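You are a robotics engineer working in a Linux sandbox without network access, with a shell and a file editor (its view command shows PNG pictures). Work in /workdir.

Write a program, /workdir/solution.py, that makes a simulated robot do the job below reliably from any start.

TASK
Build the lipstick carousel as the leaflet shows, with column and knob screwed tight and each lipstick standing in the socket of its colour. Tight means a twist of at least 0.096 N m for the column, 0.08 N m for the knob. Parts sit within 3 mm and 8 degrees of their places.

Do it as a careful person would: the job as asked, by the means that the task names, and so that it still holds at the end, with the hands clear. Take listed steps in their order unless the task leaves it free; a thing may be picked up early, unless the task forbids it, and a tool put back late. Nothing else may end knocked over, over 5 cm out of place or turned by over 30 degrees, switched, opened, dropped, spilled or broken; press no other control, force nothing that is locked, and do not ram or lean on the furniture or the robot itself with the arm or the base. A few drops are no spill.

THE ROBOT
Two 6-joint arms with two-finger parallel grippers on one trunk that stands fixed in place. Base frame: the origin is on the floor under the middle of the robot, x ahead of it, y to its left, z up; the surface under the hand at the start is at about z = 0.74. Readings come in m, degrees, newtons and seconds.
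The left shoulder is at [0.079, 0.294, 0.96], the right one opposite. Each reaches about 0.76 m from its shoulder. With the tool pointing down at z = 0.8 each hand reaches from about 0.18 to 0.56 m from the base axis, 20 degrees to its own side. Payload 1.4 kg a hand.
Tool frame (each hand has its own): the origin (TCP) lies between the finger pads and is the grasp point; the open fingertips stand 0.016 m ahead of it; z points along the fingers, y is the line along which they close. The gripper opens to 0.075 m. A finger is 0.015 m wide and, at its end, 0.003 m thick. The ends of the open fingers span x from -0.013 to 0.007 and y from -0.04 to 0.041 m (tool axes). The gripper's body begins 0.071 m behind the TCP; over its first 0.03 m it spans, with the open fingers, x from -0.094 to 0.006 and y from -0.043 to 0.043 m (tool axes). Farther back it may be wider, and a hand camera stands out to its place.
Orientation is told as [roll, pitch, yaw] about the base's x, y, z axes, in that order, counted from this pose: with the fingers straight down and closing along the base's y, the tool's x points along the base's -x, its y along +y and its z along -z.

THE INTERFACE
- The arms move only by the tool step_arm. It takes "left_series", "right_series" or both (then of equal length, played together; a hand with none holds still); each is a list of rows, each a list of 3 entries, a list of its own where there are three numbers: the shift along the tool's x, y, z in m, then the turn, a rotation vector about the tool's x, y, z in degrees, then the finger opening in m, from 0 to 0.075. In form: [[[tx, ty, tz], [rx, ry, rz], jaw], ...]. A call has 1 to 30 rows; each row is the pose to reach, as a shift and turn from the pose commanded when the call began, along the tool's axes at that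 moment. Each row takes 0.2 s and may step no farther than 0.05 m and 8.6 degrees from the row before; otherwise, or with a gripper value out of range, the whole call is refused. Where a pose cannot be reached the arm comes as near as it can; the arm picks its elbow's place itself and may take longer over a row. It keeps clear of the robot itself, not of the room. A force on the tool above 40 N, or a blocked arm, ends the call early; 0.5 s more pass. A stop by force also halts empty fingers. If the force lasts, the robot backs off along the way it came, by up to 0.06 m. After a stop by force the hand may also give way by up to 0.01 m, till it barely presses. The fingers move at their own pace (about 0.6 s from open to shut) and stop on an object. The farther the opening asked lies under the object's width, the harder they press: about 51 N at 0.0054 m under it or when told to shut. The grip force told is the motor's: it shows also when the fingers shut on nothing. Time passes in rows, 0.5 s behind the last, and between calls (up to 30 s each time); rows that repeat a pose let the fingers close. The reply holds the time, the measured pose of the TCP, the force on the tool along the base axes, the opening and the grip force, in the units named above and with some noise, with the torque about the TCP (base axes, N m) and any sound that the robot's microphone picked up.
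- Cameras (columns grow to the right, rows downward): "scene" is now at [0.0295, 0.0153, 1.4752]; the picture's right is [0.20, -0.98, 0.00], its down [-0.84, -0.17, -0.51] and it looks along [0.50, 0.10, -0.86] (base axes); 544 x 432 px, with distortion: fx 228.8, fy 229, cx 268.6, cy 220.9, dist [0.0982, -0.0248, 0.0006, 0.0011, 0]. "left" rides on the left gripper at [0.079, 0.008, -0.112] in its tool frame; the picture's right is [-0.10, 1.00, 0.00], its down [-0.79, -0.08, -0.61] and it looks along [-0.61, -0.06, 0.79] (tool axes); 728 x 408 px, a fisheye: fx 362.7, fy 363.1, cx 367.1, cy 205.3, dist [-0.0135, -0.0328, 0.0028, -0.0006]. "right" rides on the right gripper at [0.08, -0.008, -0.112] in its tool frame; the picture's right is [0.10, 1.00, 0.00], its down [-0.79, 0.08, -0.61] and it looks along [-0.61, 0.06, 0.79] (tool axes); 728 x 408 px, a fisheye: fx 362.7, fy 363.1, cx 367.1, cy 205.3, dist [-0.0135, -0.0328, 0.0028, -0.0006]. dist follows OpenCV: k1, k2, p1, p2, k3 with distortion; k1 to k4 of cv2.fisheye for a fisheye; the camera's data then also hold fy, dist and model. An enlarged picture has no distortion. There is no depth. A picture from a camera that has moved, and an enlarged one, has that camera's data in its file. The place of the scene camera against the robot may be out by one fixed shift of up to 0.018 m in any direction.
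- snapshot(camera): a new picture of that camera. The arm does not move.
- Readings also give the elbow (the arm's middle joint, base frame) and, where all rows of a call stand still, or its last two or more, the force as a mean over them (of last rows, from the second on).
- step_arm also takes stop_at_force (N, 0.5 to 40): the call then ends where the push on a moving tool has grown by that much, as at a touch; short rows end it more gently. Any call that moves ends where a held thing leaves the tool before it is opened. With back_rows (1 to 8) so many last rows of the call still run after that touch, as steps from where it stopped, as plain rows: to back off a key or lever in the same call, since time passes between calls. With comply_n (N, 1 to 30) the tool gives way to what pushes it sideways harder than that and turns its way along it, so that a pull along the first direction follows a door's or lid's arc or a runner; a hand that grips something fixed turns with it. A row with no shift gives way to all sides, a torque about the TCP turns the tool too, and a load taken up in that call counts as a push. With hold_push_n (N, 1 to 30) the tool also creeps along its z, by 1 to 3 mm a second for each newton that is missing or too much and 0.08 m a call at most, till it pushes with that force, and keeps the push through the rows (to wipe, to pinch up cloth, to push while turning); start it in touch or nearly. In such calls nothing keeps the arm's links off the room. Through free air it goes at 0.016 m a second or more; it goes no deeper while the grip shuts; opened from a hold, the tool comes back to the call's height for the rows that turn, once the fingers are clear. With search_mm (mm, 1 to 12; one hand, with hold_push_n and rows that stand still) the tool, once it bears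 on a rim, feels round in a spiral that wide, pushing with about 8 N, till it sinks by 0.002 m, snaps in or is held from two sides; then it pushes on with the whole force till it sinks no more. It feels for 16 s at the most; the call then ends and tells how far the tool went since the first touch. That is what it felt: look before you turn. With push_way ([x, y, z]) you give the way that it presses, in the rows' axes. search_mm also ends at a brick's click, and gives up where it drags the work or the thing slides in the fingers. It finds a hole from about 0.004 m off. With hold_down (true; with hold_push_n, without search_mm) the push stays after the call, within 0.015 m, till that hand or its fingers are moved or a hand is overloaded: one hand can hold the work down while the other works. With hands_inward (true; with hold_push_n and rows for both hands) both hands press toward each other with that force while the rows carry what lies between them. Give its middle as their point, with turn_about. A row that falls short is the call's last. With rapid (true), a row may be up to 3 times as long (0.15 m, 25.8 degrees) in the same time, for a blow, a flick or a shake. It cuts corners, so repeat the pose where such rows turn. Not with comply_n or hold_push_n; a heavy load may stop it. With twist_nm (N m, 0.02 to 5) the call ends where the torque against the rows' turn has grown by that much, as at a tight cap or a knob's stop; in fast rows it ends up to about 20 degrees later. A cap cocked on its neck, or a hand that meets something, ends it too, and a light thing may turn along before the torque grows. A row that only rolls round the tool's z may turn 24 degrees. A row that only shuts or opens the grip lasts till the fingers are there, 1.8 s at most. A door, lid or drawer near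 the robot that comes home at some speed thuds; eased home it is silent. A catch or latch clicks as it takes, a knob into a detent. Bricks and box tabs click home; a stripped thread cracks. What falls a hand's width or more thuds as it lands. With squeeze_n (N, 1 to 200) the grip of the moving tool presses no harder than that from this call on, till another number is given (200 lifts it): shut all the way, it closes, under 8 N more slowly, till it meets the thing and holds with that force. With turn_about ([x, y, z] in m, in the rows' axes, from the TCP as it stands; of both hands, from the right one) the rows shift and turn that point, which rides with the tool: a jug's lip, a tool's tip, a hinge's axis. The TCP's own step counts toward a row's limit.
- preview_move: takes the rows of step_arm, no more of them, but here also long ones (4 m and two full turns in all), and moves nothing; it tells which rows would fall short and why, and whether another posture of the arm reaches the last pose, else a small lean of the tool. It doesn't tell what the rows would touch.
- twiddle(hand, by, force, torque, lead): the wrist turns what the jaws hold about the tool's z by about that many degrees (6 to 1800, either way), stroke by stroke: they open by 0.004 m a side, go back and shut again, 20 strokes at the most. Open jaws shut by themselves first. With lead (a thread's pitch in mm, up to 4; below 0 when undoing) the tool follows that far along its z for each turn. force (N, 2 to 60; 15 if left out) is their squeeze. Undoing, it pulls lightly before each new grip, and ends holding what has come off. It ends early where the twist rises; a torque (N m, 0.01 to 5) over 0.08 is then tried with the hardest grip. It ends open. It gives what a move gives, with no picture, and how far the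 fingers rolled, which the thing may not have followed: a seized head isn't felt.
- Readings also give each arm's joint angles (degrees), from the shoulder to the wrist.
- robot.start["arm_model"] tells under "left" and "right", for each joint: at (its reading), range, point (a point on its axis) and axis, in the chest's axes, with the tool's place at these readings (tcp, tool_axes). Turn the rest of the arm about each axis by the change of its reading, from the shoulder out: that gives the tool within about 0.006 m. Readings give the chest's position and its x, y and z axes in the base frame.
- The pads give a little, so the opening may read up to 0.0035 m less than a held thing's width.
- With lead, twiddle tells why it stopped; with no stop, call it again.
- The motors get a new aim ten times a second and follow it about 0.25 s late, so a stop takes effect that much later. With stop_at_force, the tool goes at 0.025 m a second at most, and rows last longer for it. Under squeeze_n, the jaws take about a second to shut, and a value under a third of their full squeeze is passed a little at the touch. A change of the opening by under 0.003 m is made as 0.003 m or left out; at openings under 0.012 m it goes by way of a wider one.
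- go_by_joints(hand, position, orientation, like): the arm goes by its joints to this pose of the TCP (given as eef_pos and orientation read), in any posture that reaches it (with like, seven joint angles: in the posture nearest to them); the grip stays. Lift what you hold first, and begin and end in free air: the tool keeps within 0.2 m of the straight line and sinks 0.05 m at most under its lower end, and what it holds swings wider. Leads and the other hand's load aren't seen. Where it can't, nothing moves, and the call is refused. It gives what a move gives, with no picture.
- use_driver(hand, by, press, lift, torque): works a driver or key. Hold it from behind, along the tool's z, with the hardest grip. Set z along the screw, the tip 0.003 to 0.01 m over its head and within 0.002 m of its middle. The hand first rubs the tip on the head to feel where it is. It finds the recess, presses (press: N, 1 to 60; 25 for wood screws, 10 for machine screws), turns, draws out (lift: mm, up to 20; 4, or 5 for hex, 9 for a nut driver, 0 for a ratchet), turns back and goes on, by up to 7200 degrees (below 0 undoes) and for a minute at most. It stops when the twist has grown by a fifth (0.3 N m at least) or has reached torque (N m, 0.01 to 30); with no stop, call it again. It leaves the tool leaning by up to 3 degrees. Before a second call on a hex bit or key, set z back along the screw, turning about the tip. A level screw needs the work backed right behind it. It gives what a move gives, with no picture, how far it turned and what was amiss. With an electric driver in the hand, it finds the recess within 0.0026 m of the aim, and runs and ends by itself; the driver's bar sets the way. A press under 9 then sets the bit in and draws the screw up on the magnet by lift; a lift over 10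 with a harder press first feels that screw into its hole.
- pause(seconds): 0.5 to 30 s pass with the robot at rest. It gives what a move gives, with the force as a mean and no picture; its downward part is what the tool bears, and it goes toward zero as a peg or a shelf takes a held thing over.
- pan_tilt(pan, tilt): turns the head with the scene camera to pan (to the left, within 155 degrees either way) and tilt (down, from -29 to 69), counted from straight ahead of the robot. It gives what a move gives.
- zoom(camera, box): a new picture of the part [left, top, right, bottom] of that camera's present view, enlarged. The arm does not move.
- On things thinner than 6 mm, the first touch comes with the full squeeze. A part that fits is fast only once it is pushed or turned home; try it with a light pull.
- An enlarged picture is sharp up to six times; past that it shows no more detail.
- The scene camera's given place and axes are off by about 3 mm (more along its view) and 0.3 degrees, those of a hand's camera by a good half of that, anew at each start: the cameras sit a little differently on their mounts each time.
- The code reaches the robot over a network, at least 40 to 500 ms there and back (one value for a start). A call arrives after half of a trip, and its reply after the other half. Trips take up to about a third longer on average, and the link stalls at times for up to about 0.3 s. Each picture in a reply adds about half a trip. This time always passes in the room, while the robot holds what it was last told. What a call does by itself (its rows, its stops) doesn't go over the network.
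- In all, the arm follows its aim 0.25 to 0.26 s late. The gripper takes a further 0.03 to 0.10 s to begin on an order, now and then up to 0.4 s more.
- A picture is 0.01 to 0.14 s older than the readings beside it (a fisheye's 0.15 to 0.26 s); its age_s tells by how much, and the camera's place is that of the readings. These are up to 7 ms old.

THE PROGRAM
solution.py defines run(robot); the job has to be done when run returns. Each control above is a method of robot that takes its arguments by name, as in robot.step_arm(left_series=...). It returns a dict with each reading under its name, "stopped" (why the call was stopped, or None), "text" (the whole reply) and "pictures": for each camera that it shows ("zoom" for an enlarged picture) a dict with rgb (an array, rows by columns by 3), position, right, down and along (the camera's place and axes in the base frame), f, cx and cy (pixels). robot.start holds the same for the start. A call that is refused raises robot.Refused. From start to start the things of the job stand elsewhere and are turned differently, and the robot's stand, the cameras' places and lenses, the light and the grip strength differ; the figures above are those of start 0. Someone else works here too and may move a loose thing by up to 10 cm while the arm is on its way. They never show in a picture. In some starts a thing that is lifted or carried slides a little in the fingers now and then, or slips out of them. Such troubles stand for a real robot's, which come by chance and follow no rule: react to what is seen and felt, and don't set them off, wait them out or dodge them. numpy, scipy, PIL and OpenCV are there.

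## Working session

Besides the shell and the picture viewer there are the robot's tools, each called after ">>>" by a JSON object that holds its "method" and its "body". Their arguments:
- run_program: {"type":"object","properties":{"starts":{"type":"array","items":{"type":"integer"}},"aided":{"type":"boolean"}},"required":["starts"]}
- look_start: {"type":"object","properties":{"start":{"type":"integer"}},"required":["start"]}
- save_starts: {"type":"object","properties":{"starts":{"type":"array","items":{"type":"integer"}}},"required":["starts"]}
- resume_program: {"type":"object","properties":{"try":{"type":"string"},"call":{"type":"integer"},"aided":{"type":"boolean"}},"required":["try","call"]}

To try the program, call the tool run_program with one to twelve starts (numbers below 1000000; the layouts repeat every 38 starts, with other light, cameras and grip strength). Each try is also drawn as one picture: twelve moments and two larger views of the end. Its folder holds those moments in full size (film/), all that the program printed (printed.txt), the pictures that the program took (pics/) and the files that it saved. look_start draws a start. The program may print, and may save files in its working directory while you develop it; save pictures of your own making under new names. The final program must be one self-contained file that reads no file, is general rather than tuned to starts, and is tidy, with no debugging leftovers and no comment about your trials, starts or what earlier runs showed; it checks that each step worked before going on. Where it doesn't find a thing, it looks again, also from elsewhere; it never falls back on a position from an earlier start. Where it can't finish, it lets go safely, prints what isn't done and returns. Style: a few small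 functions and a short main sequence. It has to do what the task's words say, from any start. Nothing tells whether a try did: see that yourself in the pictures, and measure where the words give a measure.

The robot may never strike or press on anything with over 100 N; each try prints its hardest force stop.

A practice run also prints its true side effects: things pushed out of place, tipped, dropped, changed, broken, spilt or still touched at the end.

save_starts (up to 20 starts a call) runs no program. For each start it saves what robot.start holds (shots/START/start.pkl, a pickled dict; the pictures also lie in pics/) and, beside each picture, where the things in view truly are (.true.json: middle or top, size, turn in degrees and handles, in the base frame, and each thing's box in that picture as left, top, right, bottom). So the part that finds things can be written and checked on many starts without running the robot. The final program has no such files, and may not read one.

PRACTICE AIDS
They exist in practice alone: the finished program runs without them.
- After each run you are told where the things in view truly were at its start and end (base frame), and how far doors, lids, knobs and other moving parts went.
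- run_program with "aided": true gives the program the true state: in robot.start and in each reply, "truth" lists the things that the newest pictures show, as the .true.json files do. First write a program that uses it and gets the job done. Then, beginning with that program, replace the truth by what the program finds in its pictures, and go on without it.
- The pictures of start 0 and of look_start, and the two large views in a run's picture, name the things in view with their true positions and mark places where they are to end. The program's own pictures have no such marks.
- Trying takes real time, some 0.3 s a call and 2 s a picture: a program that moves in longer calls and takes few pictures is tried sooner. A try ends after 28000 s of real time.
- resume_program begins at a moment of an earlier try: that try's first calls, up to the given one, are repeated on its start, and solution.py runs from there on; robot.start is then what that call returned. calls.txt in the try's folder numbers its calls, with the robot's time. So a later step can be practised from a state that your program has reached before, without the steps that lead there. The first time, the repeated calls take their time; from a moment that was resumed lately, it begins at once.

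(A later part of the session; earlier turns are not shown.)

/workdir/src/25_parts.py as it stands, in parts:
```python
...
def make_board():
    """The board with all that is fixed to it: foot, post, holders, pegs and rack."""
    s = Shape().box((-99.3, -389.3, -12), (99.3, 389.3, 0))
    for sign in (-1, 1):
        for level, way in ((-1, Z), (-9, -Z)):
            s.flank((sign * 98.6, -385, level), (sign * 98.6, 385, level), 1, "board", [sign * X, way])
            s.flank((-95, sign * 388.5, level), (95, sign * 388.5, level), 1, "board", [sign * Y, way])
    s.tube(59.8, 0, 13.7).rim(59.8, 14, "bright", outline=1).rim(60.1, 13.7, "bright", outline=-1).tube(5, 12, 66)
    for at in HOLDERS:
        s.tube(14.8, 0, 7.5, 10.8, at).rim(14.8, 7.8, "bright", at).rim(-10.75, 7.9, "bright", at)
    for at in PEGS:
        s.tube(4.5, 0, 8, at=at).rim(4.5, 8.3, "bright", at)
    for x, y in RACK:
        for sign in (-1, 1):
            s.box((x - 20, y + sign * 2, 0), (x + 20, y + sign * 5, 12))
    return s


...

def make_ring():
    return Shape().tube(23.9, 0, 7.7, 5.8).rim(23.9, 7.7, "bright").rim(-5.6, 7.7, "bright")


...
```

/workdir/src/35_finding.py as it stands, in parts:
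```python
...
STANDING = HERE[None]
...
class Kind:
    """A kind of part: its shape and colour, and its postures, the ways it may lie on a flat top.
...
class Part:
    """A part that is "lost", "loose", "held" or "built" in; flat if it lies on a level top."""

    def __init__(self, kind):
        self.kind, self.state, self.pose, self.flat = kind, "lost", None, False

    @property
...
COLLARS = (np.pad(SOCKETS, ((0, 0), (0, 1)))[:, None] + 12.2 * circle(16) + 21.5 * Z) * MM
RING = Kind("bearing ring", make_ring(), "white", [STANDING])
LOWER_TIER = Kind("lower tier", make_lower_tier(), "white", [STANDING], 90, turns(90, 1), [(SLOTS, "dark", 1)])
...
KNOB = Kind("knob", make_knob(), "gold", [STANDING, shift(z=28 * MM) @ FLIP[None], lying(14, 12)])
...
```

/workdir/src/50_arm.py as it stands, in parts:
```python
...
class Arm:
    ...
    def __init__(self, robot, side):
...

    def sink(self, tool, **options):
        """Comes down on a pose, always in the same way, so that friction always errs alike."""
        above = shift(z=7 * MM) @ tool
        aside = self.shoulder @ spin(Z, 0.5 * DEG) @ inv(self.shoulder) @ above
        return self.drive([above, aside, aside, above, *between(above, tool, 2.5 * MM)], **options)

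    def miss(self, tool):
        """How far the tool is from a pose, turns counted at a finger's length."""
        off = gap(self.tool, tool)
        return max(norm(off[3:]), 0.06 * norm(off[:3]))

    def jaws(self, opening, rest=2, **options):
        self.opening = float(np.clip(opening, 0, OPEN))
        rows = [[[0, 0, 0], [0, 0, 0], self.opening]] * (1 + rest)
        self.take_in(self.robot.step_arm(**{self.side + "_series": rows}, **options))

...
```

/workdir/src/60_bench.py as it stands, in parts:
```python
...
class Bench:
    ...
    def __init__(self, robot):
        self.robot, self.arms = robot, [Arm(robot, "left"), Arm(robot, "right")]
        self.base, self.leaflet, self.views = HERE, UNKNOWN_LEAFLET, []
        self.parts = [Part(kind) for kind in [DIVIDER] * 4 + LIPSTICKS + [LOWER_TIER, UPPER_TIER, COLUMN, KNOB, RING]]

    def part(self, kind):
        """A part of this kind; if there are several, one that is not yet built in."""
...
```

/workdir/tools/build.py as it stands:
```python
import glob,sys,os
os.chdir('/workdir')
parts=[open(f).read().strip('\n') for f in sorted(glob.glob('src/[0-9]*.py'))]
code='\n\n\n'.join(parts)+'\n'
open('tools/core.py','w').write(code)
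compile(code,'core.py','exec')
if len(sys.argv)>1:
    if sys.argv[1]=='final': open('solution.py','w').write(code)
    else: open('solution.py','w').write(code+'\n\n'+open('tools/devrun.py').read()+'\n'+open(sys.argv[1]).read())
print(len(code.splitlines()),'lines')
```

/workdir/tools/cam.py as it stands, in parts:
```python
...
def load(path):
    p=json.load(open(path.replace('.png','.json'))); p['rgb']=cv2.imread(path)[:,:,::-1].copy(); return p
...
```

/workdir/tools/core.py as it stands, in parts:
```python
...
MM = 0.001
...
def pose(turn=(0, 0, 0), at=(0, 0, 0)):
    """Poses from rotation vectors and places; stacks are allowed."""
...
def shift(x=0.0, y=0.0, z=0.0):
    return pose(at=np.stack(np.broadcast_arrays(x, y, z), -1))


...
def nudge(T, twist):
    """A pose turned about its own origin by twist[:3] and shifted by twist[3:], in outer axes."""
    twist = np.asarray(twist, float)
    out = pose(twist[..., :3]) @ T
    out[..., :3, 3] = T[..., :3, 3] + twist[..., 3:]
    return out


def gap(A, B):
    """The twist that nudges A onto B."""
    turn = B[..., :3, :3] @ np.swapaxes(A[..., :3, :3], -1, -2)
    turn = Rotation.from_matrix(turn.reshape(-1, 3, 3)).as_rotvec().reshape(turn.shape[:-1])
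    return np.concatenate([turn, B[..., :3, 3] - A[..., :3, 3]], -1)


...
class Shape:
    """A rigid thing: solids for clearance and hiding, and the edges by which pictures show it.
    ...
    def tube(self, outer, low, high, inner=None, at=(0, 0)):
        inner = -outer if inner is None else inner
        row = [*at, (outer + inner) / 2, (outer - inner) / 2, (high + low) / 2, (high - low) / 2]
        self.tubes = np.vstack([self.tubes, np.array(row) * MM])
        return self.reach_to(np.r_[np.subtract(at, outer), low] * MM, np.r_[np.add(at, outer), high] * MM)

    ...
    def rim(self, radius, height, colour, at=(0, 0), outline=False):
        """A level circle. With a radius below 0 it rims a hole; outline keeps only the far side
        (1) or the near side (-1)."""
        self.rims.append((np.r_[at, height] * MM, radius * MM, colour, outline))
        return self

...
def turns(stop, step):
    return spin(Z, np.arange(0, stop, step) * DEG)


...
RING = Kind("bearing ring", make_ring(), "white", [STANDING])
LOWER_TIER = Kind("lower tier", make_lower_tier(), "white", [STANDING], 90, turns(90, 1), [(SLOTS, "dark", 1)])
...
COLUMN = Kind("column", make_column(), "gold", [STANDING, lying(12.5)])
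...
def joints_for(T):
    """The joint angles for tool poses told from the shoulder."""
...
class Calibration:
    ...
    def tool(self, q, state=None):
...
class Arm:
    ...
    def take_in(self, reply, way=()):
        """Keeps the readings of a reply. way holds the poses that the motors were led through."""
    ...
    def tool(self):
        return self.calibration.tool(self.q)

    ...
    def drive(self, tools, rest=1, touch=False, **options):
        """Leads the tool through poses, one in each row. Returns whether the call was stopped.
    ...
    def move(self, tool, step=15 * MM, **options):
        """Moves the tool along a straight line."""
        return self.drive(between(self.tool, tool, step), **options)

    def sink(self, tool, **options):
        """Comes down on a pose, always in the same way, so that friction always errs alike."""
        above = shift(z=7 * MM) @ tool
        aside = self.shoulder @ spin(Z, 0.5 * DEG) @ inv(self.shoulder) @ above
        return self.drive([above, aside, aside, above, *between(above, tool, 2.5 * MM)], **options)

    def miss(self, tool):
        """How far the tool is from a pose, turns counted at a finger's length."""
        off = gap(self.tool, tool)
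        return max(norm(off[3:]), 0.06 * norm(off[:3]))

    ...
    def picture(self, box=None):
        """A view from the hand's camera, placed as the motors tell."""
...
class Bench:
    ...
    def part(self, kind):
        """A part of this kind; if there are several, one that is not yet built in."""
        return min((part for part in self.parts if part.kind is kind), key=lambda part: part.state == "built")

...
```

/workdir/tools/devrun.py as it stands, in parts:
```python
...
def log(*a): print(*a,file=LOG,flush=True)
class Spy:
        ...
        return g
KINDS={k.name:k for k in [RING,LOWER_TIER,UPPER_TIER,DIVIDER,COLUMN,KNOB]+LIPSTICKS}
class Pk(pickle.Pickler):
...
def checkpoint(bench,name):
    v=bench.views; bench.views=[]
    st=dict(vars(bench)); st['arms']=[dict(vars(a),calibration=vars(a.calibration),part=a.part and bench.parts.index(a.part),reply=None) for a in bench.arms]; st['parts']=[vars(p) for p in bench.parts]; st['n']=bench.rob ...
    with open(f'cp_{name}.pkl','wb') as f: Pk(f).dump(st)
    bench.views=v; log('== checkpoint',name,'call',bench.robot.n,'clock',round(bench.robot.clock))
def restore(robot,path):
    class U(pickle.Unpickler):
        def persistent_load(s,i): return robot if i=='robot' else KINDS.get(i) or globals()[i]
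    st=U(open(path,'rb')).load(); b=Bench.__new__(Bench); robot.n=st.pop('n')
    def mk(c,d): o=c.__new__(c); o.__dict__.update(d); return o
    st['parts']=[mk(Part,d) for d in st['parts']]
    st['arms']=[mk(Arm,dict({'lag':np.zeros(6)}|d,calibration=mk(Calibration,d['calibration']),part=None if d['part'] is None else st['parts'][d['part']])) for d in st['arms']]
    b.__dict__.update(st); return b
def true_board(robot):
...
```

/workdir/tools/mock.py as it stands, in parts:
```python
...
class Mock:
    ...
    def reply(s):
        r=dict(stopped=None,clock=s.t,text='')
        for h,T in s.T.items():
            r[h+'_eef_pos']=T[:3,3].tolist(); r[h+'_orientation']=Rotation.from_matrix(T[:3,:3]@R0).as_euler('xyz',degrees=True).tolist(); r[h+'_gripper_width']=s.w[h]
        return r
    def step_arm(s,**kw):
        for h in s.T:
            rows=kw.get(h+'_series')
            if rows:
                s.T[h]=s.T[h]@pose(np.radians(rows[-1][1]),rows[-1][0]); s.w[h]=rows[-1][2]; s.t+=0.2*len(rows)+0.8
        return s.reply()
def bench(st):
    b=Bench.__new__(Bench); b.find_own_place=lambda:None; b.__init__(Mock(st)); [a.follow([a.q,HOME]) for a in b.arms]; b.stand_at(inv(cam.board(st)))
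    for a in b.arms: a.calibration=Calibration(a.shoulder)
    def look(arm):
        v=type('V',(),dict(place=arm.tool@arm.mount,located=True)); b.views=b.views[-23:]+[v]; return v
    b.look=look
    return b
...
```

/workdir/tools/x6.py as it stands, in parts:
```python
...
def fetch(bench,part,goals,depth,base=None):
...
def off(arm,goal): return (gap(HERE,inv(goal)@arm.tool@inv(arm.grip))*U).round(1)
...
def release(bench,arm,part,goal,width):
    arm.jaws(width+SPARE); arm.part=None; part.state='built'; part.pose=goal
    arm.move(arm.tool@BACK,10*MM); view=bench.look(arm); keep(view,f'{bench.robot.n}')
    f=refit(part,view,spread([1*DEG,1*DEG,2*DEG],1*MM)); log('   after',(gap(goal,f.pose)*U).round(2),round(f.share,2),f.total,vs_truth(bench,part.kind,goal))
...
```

```bash
cd /workdir; export PYTHONPATH=$PYTHONPATH:/workdir/tools OMP_NUM_THREADS=1; cat > /tmp/t19.py <<'E'
from dev import *
D=pickle.load(open('runs/013_start1/steps.pkl','rb'))
f=lambda v:' '.join('%5.2f'%x for x in v)
for k in (1,2,4):
    B=D[17*k:17*k+17]; h=B[0][0]; A=np.degrees([joints_for(b[1]) for b in B]); R=np.degrees([joints_for(b[2]) for b in B])
    print(h,'side out up'.split()[k%3],R[0].round(1),'lag0',(A-R)[0])
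    for j in (1,2,3):
        print(' aim ',j+1,f(A[:,j]-A[0,j])); print(' read',j+1,f(R[:,j]-A[0,j]))
print([round(b[3]['clock'],1) for b in D[:8]])
E
python /tmp/t19.py
```

```text
left out [-30.9  44.  -26.9 -37.8  -1.2   3.3] lag0 [ 0.08  0.12  0.16 -0.05 -0.13  0.09]
 aim  2  0.00  0.00  0.00 -0.14 -0.28 -0.42 -0.57 -0.71 -0.85 -0.85 -0.71 -0.57 -0.42 -0.28 -1.12 -1.12 -0.28
 read 2 -0.12 -0.12 -0.08 -0.10 -0.15 -0.23 -0.43 -0.81 -0.81 -0.81 -0.81 -0.62 -0.64 -0.41 -0.81 -0.81 -0.32
 aim  3  0.00  0.00  0.00  0.25  0.49  0.73  0.98  1.22  1.46  1.46  1.22  0.98  0.73  0.49  1.94  1.94  0.49
 read 3 -0.16 -0.16 -0.23 -0.11  0.27  0.41  0.75  1.34  1.34  1.34  1.34  0.87  0.91  0.44  1.36  1.37  0.26
 aim  4  0.00  0.00  0.00 -0.10 -0.21 -0.31 -0.41 -0.51 -0.61 -0.61 -0.51 -0.41 -0.31 -0.21 -0.81 -0.81 -0.21
 read 4  0.05  0.05  0.08  0.09  0.05  0.10 -0.05 -0.36 -0.36 -0.36 -0.36 -0.28 -0.30 -0.16 -0.37 -0.39 -0.16
left up [-30.9  43.8 -27.  -37.4  -1.2   3.3] lag0 [ 0.04 -0.01  0.16 -0.02 -0.11  0.12]
 aim  2  0.00  0.00  0.00  0.01  0.02  0.02  0.03  0.04  0.05  0.05  0.04  0.03  0.02  0.02  0.07  0.07  0.02
 read 2  0.01  0.01  0.01  0.01  0.04  0.05  0.05  0.11 -0.04 -0.04 -0.04 -0.00 -0.02 -0.03  0.05  0.07  0.10
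 aim  3  0.00  0.00  0.00  0.10  0.20  0.30  0.40  0.49  0.59  0.59  0.49  0.40  0.30  0.20  0.79  0.79  0.20
 read 3 -0.16 -0.18 -0.18 -0.18 -0.00  0.20  0.20  0.20  0.71  0.71  0.71  0.52  0.51  0.12  0.64  0.60 -0.05
 aim  4  0.00  0.00  0.00 -0.11 -0.22 -0.32 -0.43 -0.54 -0.64 -0.64 -0.54 -0.43 -0.32 -0.22 -0.86 -0.86 -0.22
 read 4  0.02  0.04  0.04  0.04 -0.07 -0.18 -0.18 -0.25 -0.50 -0.50 -0.50 -0.45 -0.41 -0.12 -0.52 -0.50 -0.08
right out [  28.2   65.3  -59.9   -8.8   21.1 -101.7] lag0 [-0.03  0.2  -0.01 -0.09  0.24  0.06]
 aim  2  0.00  0.00  0.00 -0.36 -0.71 -1.05 -1.38 -1.69 -2.00 -2.00 -1.69 -1.38 -1.05 -0.71 -2.59 -2.59 -0.71
 read 2 -0.20 -0.21 -0.29 -0.30 -0.35 -1.25 -1.24 -1.24 -1.92 -1.92 -1.79 -1.58 -1.58 -0.73 -2.34 -2.41 -0.99
 aim  3  0.00  0.00  0.00  0.71  1.40  2.05  2.69  3.31  3.90  3.90  3.31  2.69  2.05  1.40  5.05  5.05  1.40
 read 3  0.01  0.05  0.23  0.28  0.50  2.57  2.61  2.61  4.10  4.10  3.28  2.77  2.77  1.25  4.84  4.78  1.54
 aim  4  0.00  0.00  0.00 -0.34 -0.68 -0.99 -1.30 -1.59 -1.88 -1.88 -1.59 -1.30 -0.99 -0.68 -2.43 -2.43 -0.68
 read 4  0.09  0.06 -0.04 -0.07 -0.14 -1.22 -1.18 -1.18 -1.88 -1.88 -1.49 -1.28 -1.28 -0.49 -2.31 -2.28 -0.66
[133.6, 134.8, 136.0, 137.3, 138.5, 139.7, 140.9, 142.2]
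```

```bash
cd /workdir; export PYTHONPATH=$PYTHONPATH:/workdir/tools OMP_NUM_THREADS=1
cat >> tools/xlib.py <<'E'
def extra(r): return {k:v for k,v in r.items() if not k.startswith(('left_','right_','chest','head','pictures','truth','text'))}
def still(arm,n=2,**kw):
    r=arm.robot.step_arm(**{arm.side+'_series':[[[0,0,0],[0,0,0],arm.opening]]*n},**kw); arm.take_in(r); return r
def feel(arm,goal,push=6,mm=4):
    t=arm.reply['clock']; r=still(arm,2,hold_push_n=push,search_mm=mm,push_way=(-arm.tool[2,:3]).tolist()); log('  feel',round(r['clock']-t,1),extra(r),off(arm,goal),arm.force)
    still(arm); log('  then',off(arm,goal),arm.force); arm.aim=nudge(arm.read,arm.lag)
E
cat tools/xlib.py > tools/x6.py; cat >> tools/x6.py <<'E'
def run(robot):
    robot=Spy(robot); bench=restore(robot,'/workdir/runs/011_start16/cp_found.pkl')
    try:
        p=bench.part(RING); arm,goal,move=fetch(bench,p,shift(z=16*MM)@turns(360,15),50*MM)
        for x,y in ((3,0),(0,-3),(0,0)):
            for _ in range(2): arm.move(shift(x*MM,y*MM,53*MM)@goal@arm.grip,8*MM)
            log('start',off(arm,goal),arm.force); feel(arm,goal)
        release(bench,arm,p,goal,move.grip['width'])
        low=p=bench.part(LOWER_TIER); arm,goal,move=fetch(bench,p,shift(z=24*MM)@turns(360,15),42*MM)
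        for x,y in ((3,0),(0,0)):
            for _ in range(2): arm.move(shift(x*MM,y*MM,45*MM)@goal@arm.grip,8*MM)
            log('start',off(arm,goal),arm.force); feel(arm,goal)
        release(bench,arm,p,goal,move.grip['width'])
        checkpoint(bench,'low')
        p=bench.part(COLUMN); arm,goal,move=fetch(bench,p,shift(z=54*MM)@turns(360,15),12*MM); log('tilt',np.degrees(np.arccos(-arm.tool[2,2])),np.degrees(arm.q))
        for x,y in ((2.5,0),(0,0)):
            for _ in range(2): arm.move(shift(x*MM,y*MM,15*MM)@goal@arm.grip,8*MM)
            log('start',off(arm,goal),arm.force); feel(arm,goal)
        checkpoint(bench,'col')
    except Trouble as e: print('trouble',e)
E
python tools/build.py tools/x6.py
```

```text
1573 lines
```

>>> {"method": "resume_program", "body": {"try": "011_start16", "call": 50, "aided": true}}

```text
start 16: the program ran to its end; ended at 408 s after 115 calls; force stops 0; side effects: carousel column is still touched; picture: runs/017_start16/film.png
truly, at the start (base frame, m): bearing ring middle [0.42, 0.291, 0.756], turned -169.0 degrees; lower tier middle [0.517, 0.482, 0.767], turned 81.0 degrees; divider middle [0.528, 0.318, 0.782], turned 0.0 degrees; divider middle [0.528, 0.288, 0.782], turned 0.0 degrees; divider middle [0.528, 0.258, 0.782], turned 0.0 degrees; divider middle [0.528, 0.228, 0.782], turned 0.0 degrees; upper tier middle [0.516, -0.138, 0.764], turned -94.0 degrees; lipstick middle [0.45, -0.245, 0.788], turned 127.0 degrees; lipstick middle [0.493, 0.351, 0.788], turned -180.0 degrees; lipstick middle [0.608, -0.143, 0.776], turned -125.0 degrees; lipstick middle [0.575, 0.156, 0.788], turned 90.0 degrees; lipstick middle [0.546, -0.02, 0.788], turned -90.0 degrees; column middle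 [0.418, 0.032, 0.795], turned -90.0 degrees; knob middle [0.337, -0.03, 0.754], turned -111.0 degrees; carousel foot middle [0.48, 0.14, 0.785], turned -90.0 degrees; carousel board middle [0.48, 0.14, 0.752], turned -90.0 degrees
truly, at the end (base frame, m): lower tier middle [0.48, 0.14, 0.791], turned -151.0 degrees; divider middle [0.528, 0.318, 0.782], turned 0.0 degrees; divider middle [0.528, 0.288, 0.782], turned 0.0 degrees; divider middle [0.528, 0.258, 0.782], turned 0.0 degrees; divider middle [0.528, 0.228, 0.782], turned 0.0 degrees; upper tier middle [0.516, -0.138, 0.764], turned -94.0 degrees; lipstick middle [0.45, -0.245, 0.788], turned 126.0 degrees; lipstick middle [0.493, 0.351, 0.788], turned -180.0 degrees; lipstick middle [0.608, -0.143, 0.776], turned -125.0 degrees; lipstick middle [0.575, 0.156, 0.788], turned 90.0 degrees; lipstick middle [0.546, -0.02, 0.788], turned -90.0 degrees; column middle [0.477, 0.138, 0.861], turned -81.0 degrees; knob middle [0.337, -0.03, 0.754], turned -111.0 degrees; carousel foot middle [0.479, 0.141, 0.785], turned -90.0 degrees; carousel board middle [0.48, 0.14, 0.752], turned -90.0 degrees; carousel leaflet middle [0.72, 0.125, 0.873], turned -94.0 degrees
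```

```bash
cd /workdir; sed 's/np.float64//g' runs/017_start16/log.txt | cut -c1-360
```

```text
bearing ring left -0.59
   grip [ 0.26  0.61  0.02  0.65 -0.42 -0.35] 0.88 65 True ([0.1, 0.4, 0.8], (0.8), 0)
   grip [ 0.25 -1.96  0.    0.14  0.07  0.26] 0.7 66 True ([-0.7, -0.2, 0.7], (2.1), 1)
start [-0.  -0.2 -0.   1.6 -3.8 53. ] [-2.1 -0.4 -0.4]
  feel 17.7 {'stopped': None, 'clock': 179.0, "left joints allow a turn about the tool's z of": [200.0, -40.0], 'the left tool went since the first touch': [0.0, -0.0003, -0.0001]} [-0.2  1.5  0.1  0.3 -3.9 49.5] [1.5 0.7 7.8]
  then [-0.2  1.5  0.1  0.3 -3.8 49.5] [ 1.6 -0.2  7.8]
start [-0.5 -0.6 -0.  -0.3 -2.8 50.9] [4.  0.2 1.3]
   stopped 77 stopped in row 2 (left hand): it sank and bears again, or is held from two sides; the commanded pose is now the measured one
  feel 15.5 {'stopped': 'stopped in row 2 (left hand): it sank and bears again, or is held from two sides; the commanded pose is now the measured one', 'clock': 198.4, "left joints allow a turn about the tool's z of": [200.0, -40.0], 'the left tool went since the first touch': [-0.0046, 0.0013, -0.0496], 'stopped in row 2 (left hand)': 'it sank and bears aga
  then [-2.2  0.3  0.2 -0.8  0.7  0.9] [ 1.7 -0.3  2.1]
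start [ 0.2 -0.1  0.1 -0.2  0.8 53.3] [-5.5  1.4 -2.2]
  feel 21.3 {'stopped': None, 'clock': 224.8, "left joints allow a turn about the tool's z of": [200.0, -40.0], 'the left tool went since the first touch': [-0.0003, -0.0001, -0.0008]} [-1.2  0.7 -0.3 -0.2  2.1 -1.2] [-2.4 -0.1  5.6]
  then [-1.2  0.7 -0.3 -0.2  2.1 -1.2] [-1.3 -0.9  5.5]
   after [-0.24  0.55 -0.   -0.2   0.43 -0.92] 0.9 58 ([1.0, 0.0, -0.2], (0.0), 0)
lower tier left -0.01
   grip [-0.48  0.38 -0.36  0.34  0.67 -0.96] 0.63 374 True ([0.3, 0.0, 2.1], (0.7), 0)
   grip [ 0.17  0.02  0.08  0.01 -0.23 -0.05] 0.6 368 True ([-0.2, 0.9, 0.5], (0.7), 0)
start [-0.6 -0.4 -0.3  0.5 -1.7 43. ] [ 5.7 -3.5  1.4]
   stopped 119 stopped in row 2 (left hand): it sank and bears again, or is held from two sides; the commanded pose is now the measured one
  feel 6.2 {'stopped': 'stopped in row 2 (left hand): it sank and bears again, or is held from two sides; the commanded pose is now the measured one', 'clock': 290.2, "left joints allow a turn about the tool's z of": [40.0, -200.0], 'the left tool went since the first touch': [-0.0002, -0.0001, -0.0392], 'stopped in row 2 (left hand)': 'it sank and bears aga
  then [-0.  -0.2 -0.3 -0.1 -0.9  1.1] [ 0.9 -0.8  2.1]
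start [ 0.2  0.   0.   0.5  0.4 42.6] [ 2.6 -1.  -1. ]
  feel 20.4 {'stopped': None, 'clock': 315.4, "left joints allow a turn about the tool's z of": [40.0, -200.0], 'the left tool went since the first touch': [-0.0004, 0.0001, 0.0001]} [ 2.   3.1 -1.3  0.4 -2.7 -0.4] [-1.9  0.3  5.2]
  then [ 2.1  3.2 -1.3  0.3 -2.7 -0.2] [ 1.2 -0.3  6.4]
   after [ 0.24  0.14 -0.83 -0.52  0.16  1.33] 0.87 473 ([0.0, 0.0, -0.4], (0.0), 0)
== checkpoint low call 132 clock 327
column left -0.0
   grip [-0.4  -0.2  -0.05 -0.46 -0.55 -0.06] 0.69 35 True ([1.4, 0.6, 0.5], (0.5), 0)
   grip [ 0.14  0.18 -0.    0.1  -0.23  0.04] 0.81 31 True ([0.9, 0.1, 0.8], (0.6), 1)
tilt 0.7568857579574134 [-27.53  46.6  -19.43 -23.76   2.91 -91.79]
start [-0.3 -0.2  0.   1.2 -2.  11.7] [-0.8 -4.1  8.6]
  feel 17.1 {'stopped': None, 'clock': 385.6, "left joints allow a turn about the tool's z of": [20.0, -210.0], 'the left tool went since the first touch': [-0.0002, 0.0002, -0.0002]} [ 0.6  1.4 -0.2  2.3 -2.  11.4] [ 2.8 -1.7  7.1]
  then [ 0.6  1.4 -0.2  2.4 -2.1 11.4] [ 2.2 -2.2  7.9]
start [-0.6 -0.6  0.1  2.7 -1.8 12.1] [-2.7  1.1  1.6]
  feel 17.3 {'stopped': None, 'clock': 406.8, "left joints allow a turn about the tool's z of": [20.0, -220.0], 'the left tool went since the first touch': [-0.0003, 0.0002, -0.0001]} [-0.1  0.3 -0.6  2.  -2.3 11. ] [0.2 0.5 6.1]
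  then [-0.1  0.3 -0.6  2.  -2.3 11. ] [-0.8 -0.5  7.4]
== checkpoint col call 165 clock 408
```

```bash
cd /workdir; export PYTHONPATH=$PYTHONPATH:/workdir/tools OMP_NUM_THREADS=1
cat >> tools/xlib.py <<'E'
def wiggle(arm,goal,top,bottom,r,n=24):
    k=np.arange(n); x,y=r*np.sin(2*np.pi*k/5),r*np.sin(2*np.pi*k/7); z=np.linspace(top,bottom,n)
    arm.drive([*(shift(x,y,z)@goal@arm.grip),shift(z=bottom)@goal@arm.grip],touch=True); log('  wiggle',off(arm,goal),arm.force)
def hover(arm,T):
    for _ in range(3):
        arm.move(T,8*MM)
        if arm.miss(T)<1*MM: break
E
cat tools/xlib.py > tools/x7.py; cat >> tools/x7.py <<'E'
def run(robot):
    robot=Spy(robot); bench=restore(robot,'/workdir/runs/017_start16/cp_low.pkl')
    try:
        p=bench.part(COLUMN); arm,goal,move=fetch(bench,p,shift(z=54*MM)@turns(360,15),12*MM); log('tilt',np.degrees(np.arccos(-arm.tool[2,2])),np.degrees(arm.q))
        for x,y in ((0,0),(1.5,0),(-1.5,0),(0,1.5),(0,-1.5),(0,0)):
            g=goal@shift(x*MM,y*MM); arm.move(shift(z=17*MM)@g@arm.grip,touch=True); hover(arm,shift(z=16*MM)@g@arm.grip); log('start',x,y,off(arm,goal),arm.force)
            log('  rel',(gap(goal,g)*U)[3:]); wiggle(arm,g,14*MM,7*MM,2.2*MM)
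        checkpoint(bench,'col'); arm.picture(); log(robot.seen and [o for o in robot.seen if o['name'] in('column','carousel foot')])
    except Trouble as e: print('trouble',e)
E
python tools/build.py tools/x7.py
```

```text
1573 lines
```

>>> {"method": "resume_program", "body": {"try": "017_start16", "call": 132, "aided": true}}

```text
start 16: the program ran to its end; ended at 439 s after 61 calls; force stops 0; side effects: carousel column is still touched; picture: runs/018_start16/film.png
truly, at the start (base frame, m): bearing ring middle [0.42, 0.291, 0.756], turned -169.0 degrees; lower tier middle [0.517, 0.482, 0.767], turned 81.0 degrees; divider middle [0.528, 0.318, 0.782], turned 0.0 degrees; divider middle [0.528, 0.288, 0.782], turned 0.0 degrees; divider middle [0.528, 0.258, 0.782], turned 0.0 degrees; divider middle [0.528, 0.228, 0.782], turned 0.0 degrees; upper tier middle [0.516, -0.138, 0.764], turned -94.0 degrees; lipstick middle [0.45, -0.245, 0.788], turned 127.0 degrees; lipstick middle [0.493, 0.351, 0.788], turned -180.0 degrees; lipstick middle [0.608, -0.143, 0.776], turned -125.0 degrees; lipstick middle [0.575, 0.156, 0.788], turned 90.0 degrees; lipstick middle [0.546, -0.02, 0.788], turned -90.0 degrees; column middle [0.418, 0.032, 0.795], turned -90.0 degrees; knob middle [0.337, -0.03, 0.754], turned -111.0 degrees; carousel foot middle [0.48, 0.14, 0.785], turned -90.0 degrees; carousel board middle [0.48, 0.14, 0.752], turned -90.0 degrees
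truly, at the end (base frame, m): lower tier middle [0.476, 0.139, 0.791], turned -151.0 degrees; divider middle [0.528, 0.318, 0.782], turned 0.0 degrees; divider middle [0.528, 0.288, 0.782], turned 0.0 degrees; divider middle [0.528, 0.258, 0.782], turned 0.0 degrees; divider middle [0.528, 0.228, 0.782], turned 0.0 degrees; upper tier middle [0.516, -0.138, 0.764], turned -94.0 degrees; lipstick middle [0.45, -0.245, 0.788], turned 126.0 degrees; lipstick middle [0.493, 0.351, 0.788], turned -180.0 degrees; lipstick middle [0.608, -0.143, 0.776], turned -125.0 degrees; lipstick middle [0.575, 0.156, 0.788], turned 90.0 degrees; lipstick middle [0.546, -0.02, 0.788], turned -90.0 degrees; column middle [0.476, 0.14, 0.855], turned -103.0 degrees; knob middle [0.337, -0.03, 0.754], turned -111.0 degrees; carousel foot middle [0.475, 0.14, 0.785], turned -90.0 degrees; carousel board middle [0.48, 0.14, 0.752], turned -90.0 degrees; carousel leaflet middle [0.72, 0.125, 0.873], turned -94.0 degrees
```

```bash
cd /workdir; sed 's/np.float64//g' runs/018_start16/log.txt | grep -v rel | cut -c1-460
```

```text
column left -0.0
   grip [-0.65  0.08 -0.07 -0.3  -0.59  0.06] 0.62 37 True ([0.1, -0.3, -0.0], (0.4), 0)
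   grip [ 0.16  0.62 -0.01  0.21 -0.32  0.03] 0.77 31 True ([-0.3, -0.3, -0.2], (0.4), 1)
tilt 1.1984842338837942 [-27.67  46.79 -19.97 -23.42   3.5  -91.52]
start 0 0 [-0.  -0.2 -0.1  1.8 -2.3 11.7] [-1.3 -3.5  3.4]
  wiggle [ 0.3  0.3  0.  -0.9 -1.   4.8] [-4.7  0.1  9.1]
start 1.5 0 [-0.8  0.   0.2  2.7 -3.6  7. ] [-3.3  1.2 -0.8]
  wiggle [-0.4  0.3  0.   1.  -3.6  4.9] [-2.3  2.5  7.2]
start -1.5 0 [-0.8 -0.5 -0.1  1.8 -3.7  8.5] [-5.3  2.7 -1.6]
  wiggle [-0.3 -0.2  0.5  1.5 -4.3  5.1] [-2.5 -1.   8.3]
start 0 1.5 [-0.7 -0.3  0.2  1.5 -2.9 10. ] [-0.6  0.3  1.5]
  wiggle [-0.7  0.4 -0.2  0.8 -5.5  5.2] [-4.   1.1  6.7]
start 0 -1.5 [-0.4 -0.3 -0.1  2.8 -3.5  9.4] [-1.9 -0.4 -1.2]
  wiggle [ 0.1 -0.   0.2  0.3 -2.8  4.8] [-5.7  1.   7.5]
start 0 0 [-0.3 -0.1  0.1  1.7 -3.   9.8] [-2.   1.7  0.2]
  wiggle [-0.1  0.1 -0.1  0.1 -3.9  5.1] [-3.1  0.5  6.3]
== checkpoint col call 187 clock 433
[{'name': 'column', 'centre': [0.476, 0.14, 0.855], 'size': [0.025, 0.025, 0.086], 'yaw': -103.0, 'tilt': 0, 'foot_top_z': [0.812, 0.898]}, {'name': 'carousel foot', 'centre': [0.475, 0.14, 0.785], 'size': [0.12, 0.12, 0.066], 'yaw': -90.0, 'tilt': 0, 'foot_top_z': [0.752, 0.818]}]
```

```bash
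cd /workdir; export PYTHONPATH=$PYTHONPATH:/workdir/tools OMP_NUM_THREADS=1
python - <<'E'
p='src/25_parts.py'; s=open(p).read()
s=s.replace('''    """The board with all that is fixed to it: foot, post, holders, pegs and rack."""''','''    """The board with its holders, pegs and rack, and the rim of the foot where that belongs."""''')
s=s.replace('''    s.tube(59.8, 0, 13.7).rim(59.8, 14, "bright", outline=1).rim(60.1, 13.7, "bright", outline=-1).tube(5, 12, 66)
''','''    s.rim(59.8, 14, "bright", outline=1).rim(60.1, 13.7, "bright", outline=-1)
''')
s=s.replace('''def make_ring():''','''def make_foot():
    s = Shape().tube(59.8, 0, 13.7).tube(5, 12, 66)
    return s.rim(59.8, 14, "bright", outline=1).rim(60.1, 13.7, "bright", outline=-1)


def make_ring():''')
open(p,'w').write(s)
p='src/35_finding.py'; s=open(p).read()
s=s.replace('''RING = Kind(''','''FOOT = Kind("foot", make_foot(), "white", [STANDING])
RING = Kind(''')
s=s.replace('''    def __init__(self, kind):
        self.kind, self.state, self.pose, self.flat = kind, "lost", None, False
''','''    def __init__(self, kind, state="lost", pose=None):
        self.kind, self.state, self.pose, self.flat = kind, state, pose, False
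''')
open(p,'w').write(s)
p='src/60_bench.py'; s=open(p).read()
s=s.replace('''COLUMN, KNOB, RING]]
''','''COLUMN, KNOB, RING]]
        self.parts.append(Part(FOOT, "built", np.eye(4)))
''')
open(p,'w').write(s)
p='src/50_arm.py'; s=open(p).read()
old=s[s.index("    def sink(self"):s.index("    def miss(self")]
s=s.replace(old,'')
s=s.replace('''    def jaws(self''','''    def settle(self, tool, within=1 * MM, step=8 * MM):
        """Moves the tool through free air, again if need be, till it is at this pose."""
        for _ in range(4):
            self.move(tool, step)
            if self.miss(tool) < within:
                return

    def jaws(self''')
open(p,'w').write(s)
p='tools/devrun.py'; s=open(p).read()
s=s.replace("[RING,LOWER_TIER","[FOOT,RING,LOWER_TIER").replace("    b.__dict__.update(st); return b","    if len(st['parts'])<15: st['parts'].append(Part(FOOT,'built',np.eye(4)))\n    b.__dict__.update(st); return b")
open(p,'w').write(s)
E
cat >> tools/xlib.py <<'E'
def tr(robot,*names): return [(o['name'][-6:],o['centre'],o['yaw'],o['tilt']) for o in robot.seen or [] if any(n in o['name'] for n in names)]
def go_in(arm,goal,depth,free=None):
    arm.settle(shift(z=depth+3*MM)@goal@arm.grip); log('start',off(arm,goal),arm.force)
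    wiggle(arm,goal,depth+1.5*MM,depth-5*MM,2*MM,18)
E
cat tools/xlib.py > tools/x6.py; cat >> tools/x6.py <<'E'
def run(robot):
    robot=Spy(robot); bench=restore(robot,'/workdir/runs/011_start16/cp_found.pkl')
    try:
        for kind,z,d in ((RING,16,50),(LOWER_TIER,24,42)):
            p=bench.part(kind); arm,goal,move=fetch(bench,p,shift(z=z*MM)@turns(360,15),d*MM)
            go_in(arm,goal,d*MM); arm.move(goal@arm.grip,5*MM,touch=True); log(off(arm,goal),arm.force); release(bench,arm,p,goal,move.grip['width']); log(tr(robot,'foot'))
        checkpoint(bench,'low')
        p=bench.part(COLUMN); arm,goal,move=fetch(bench,p,shift(z=54*MM)@turns(360,15),12*MM); log('tilt',np.degrees(np.arccos(-arm.tool[2,2])),np.degrees(arm.q),arm.grip[:3,3])
        for x,y in ((1.5,0),(-1.5,0),(0,1.5),(0,-1.5),(0,0)):
            g=goal@shift(x*MM,y*MM); arm.move(shift(z=18*MM)@goal@arm.grip,4*MM,touch=True); go_in(arm,g,12*MM); arm.picture(); log(tr(robot,'foot','column'))
        bench.goal=goal; checkpoint(bench,'col')
    except Trouble as e: print('trouble',e)
E
python tools/build.py tools/x6.py
```

```text
1581 lines
```

>>> {"method": "resume_program", "body": {"try": "011_start16", "call": 50, "aided": true}}

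```text
start 16: the program ran to its end; ended at 250 s after 74 calls; force stops 0; side effects: none; picture: runs/019_start16/film.png
truly, at the start (base frame, m): bearing ring middle [0.42, 0.291, 0.756], turned -169.0 degrees; lower tier middle [0.517, 0.482, 0.767], turned 81.0 degrees; divider middle [0.528, 0.318, 0.782], turned 0.0 degrees; divider middle [0.528, 0.288, 0.782], turned 0.0 degrees; divider middle [0.528, 0.258, 0.782], turned 0.0 degrees; divider middle [0.528, 0.228, 0.782], turned 0.0 degrees; upper tier middle [0.516, -0.138, 0.764], turned -94.0 degrees; lipstick middle [0.45, -0.245, 0.788], turned 127.0 degrees; lipstick middle [0.493, 0.351, 0.788], turned -180.0 degrees; lipstick middle [0.608, -0.143, 0.776], turned -125.0 degrees; lipstick middle [0.575, 0.156, 0.788], turned 90.0 degrees; lipstick middle [0.546, -0.02, 0.788], turned -90.0 degrees; column middle [0.418, 0.032, 0.795], turned -90.0 degrees; knob middle [0.337, -0.03, 0.754], turned -111.0 degrees; carousel foot middle [0.48, 0.14, 0.785], turned -90.0 degrees; carousel board middle [0.48, 0.14, 0.752], turned -90.0 degrees
truly, at the end (base frame, m): lower tier middle [0.48, 0.14, 0.791], turned -150.0 degrees; divider middle [0.528, 0.318, 0.782], turned 0.0 degrees; divider middle [0.528, 0.288, 0.782], turned 0.0 degrees; divider middle [0.528, 0.258, 0.782], turned 0.0 degrees; divider middle [0.528, 0.228, 0.782], turned 0.0 degrees; upper tier middle [0.516, -0.138, 0.764], turned -94.0 degrees; lipstick middle [0.45, -0.245, 0.788], turned 126.0 degrees; lipstick middle [0.493, 0.351, 0.788], turned -180.0 degrees; lipstick middle [0.608, -0.143, 0.776], turned -125.0 degrees; lipstick middle [0.575, 0.156, 0.788], turned 90.0 degrees; lipstick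 middle [0.546, -0.02, 0.788], turned -90.0 degrees; column middle [0.418, 0.032, 0.795], turned -90.0 degrees; knob middle [0.337, -0.03, 0.754], turned -111.0 degrees; carousel foot middle [0.48, 0.14, 0.785], turned -90.0 degrees; carousel board middle [0.48, 0.14, 0.752], turned -90.0 degrees; carousel leaflet middle [0.72, 0.125, 0.873], turned -94.0 degrees
trouble no clear way for the left arm
```

```bash
cd /workdir; sed 's/np.float64//g' $(ls -d runs/* | tail -1)/log.txt | cut -c1-260
```

```text
bearing ring left -0.65
   grip [ 0.26 -0.06  0.01  0.44 -0.17 -0.41] 0.78 64 True ([-0.2, 0.6, 0.9], (0.2), 0)
   grip [-0.19 -1.6  -0.02  0.18  0.26  0.35] 0.58 66 True ([-0.2, 1.2, 0.7], (1.8), 1)
start [ 0.   0.1  0.1  0.1  0.1 53.5] [-5.8  3.7 -0.5]
  wiggle [ 0.2  0.3  0.1 -1.3 -0.  42.5] [ 1.6 -0.9 -0.4]
[ 0.2  0.2  0.1 -0.8  0.4  1.1] [-0.3 -0.4  2.9]
   after [-0.14 -0.2  -0.   -0.26 -0.16 -0.56] 0.79 57 ([0.0, 0.0, -0.2], (0.0), 0)
[('l foot', [0.48, 0.14, 0.785], -90.0, 0)]
lower tier left -0.03
   grip [-0.51  0.56  0.14  0.03  1.08 -0.81] 0.65 364 True ([0.0, 1.0, 1.5], (0.8), 0)
   grip [ 0.14 -0.31 -0.1  -0.13 -0.2  -0.07] 0.61 363 True ([0.1, -0.2, 0.4], (1.1), 1)
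start [-0.1  0.2  0.1 -0.2 -0.2 44.4] [ 2.2 -2.  -1.4]
  wiggle [-0.1  0.3  0.  -0.4 -0.1 37.1] [-1.7  1.1 -1.7]
[-0.1  0.3 -0.1  0.4 -0.8  0.7] [-1.9  1.8 -0.5]
   after [-0.06  0.05 -0.04 -0.44  0.27  1.3 ] 0.86 384 ([0.0, 0.0, -0.4], (0.0), 0)
[('l foot', [0.48, 0.14, 0.785], -90.0, 0)]
== checkpoint low call 124 clock 250
column left -0.0
```

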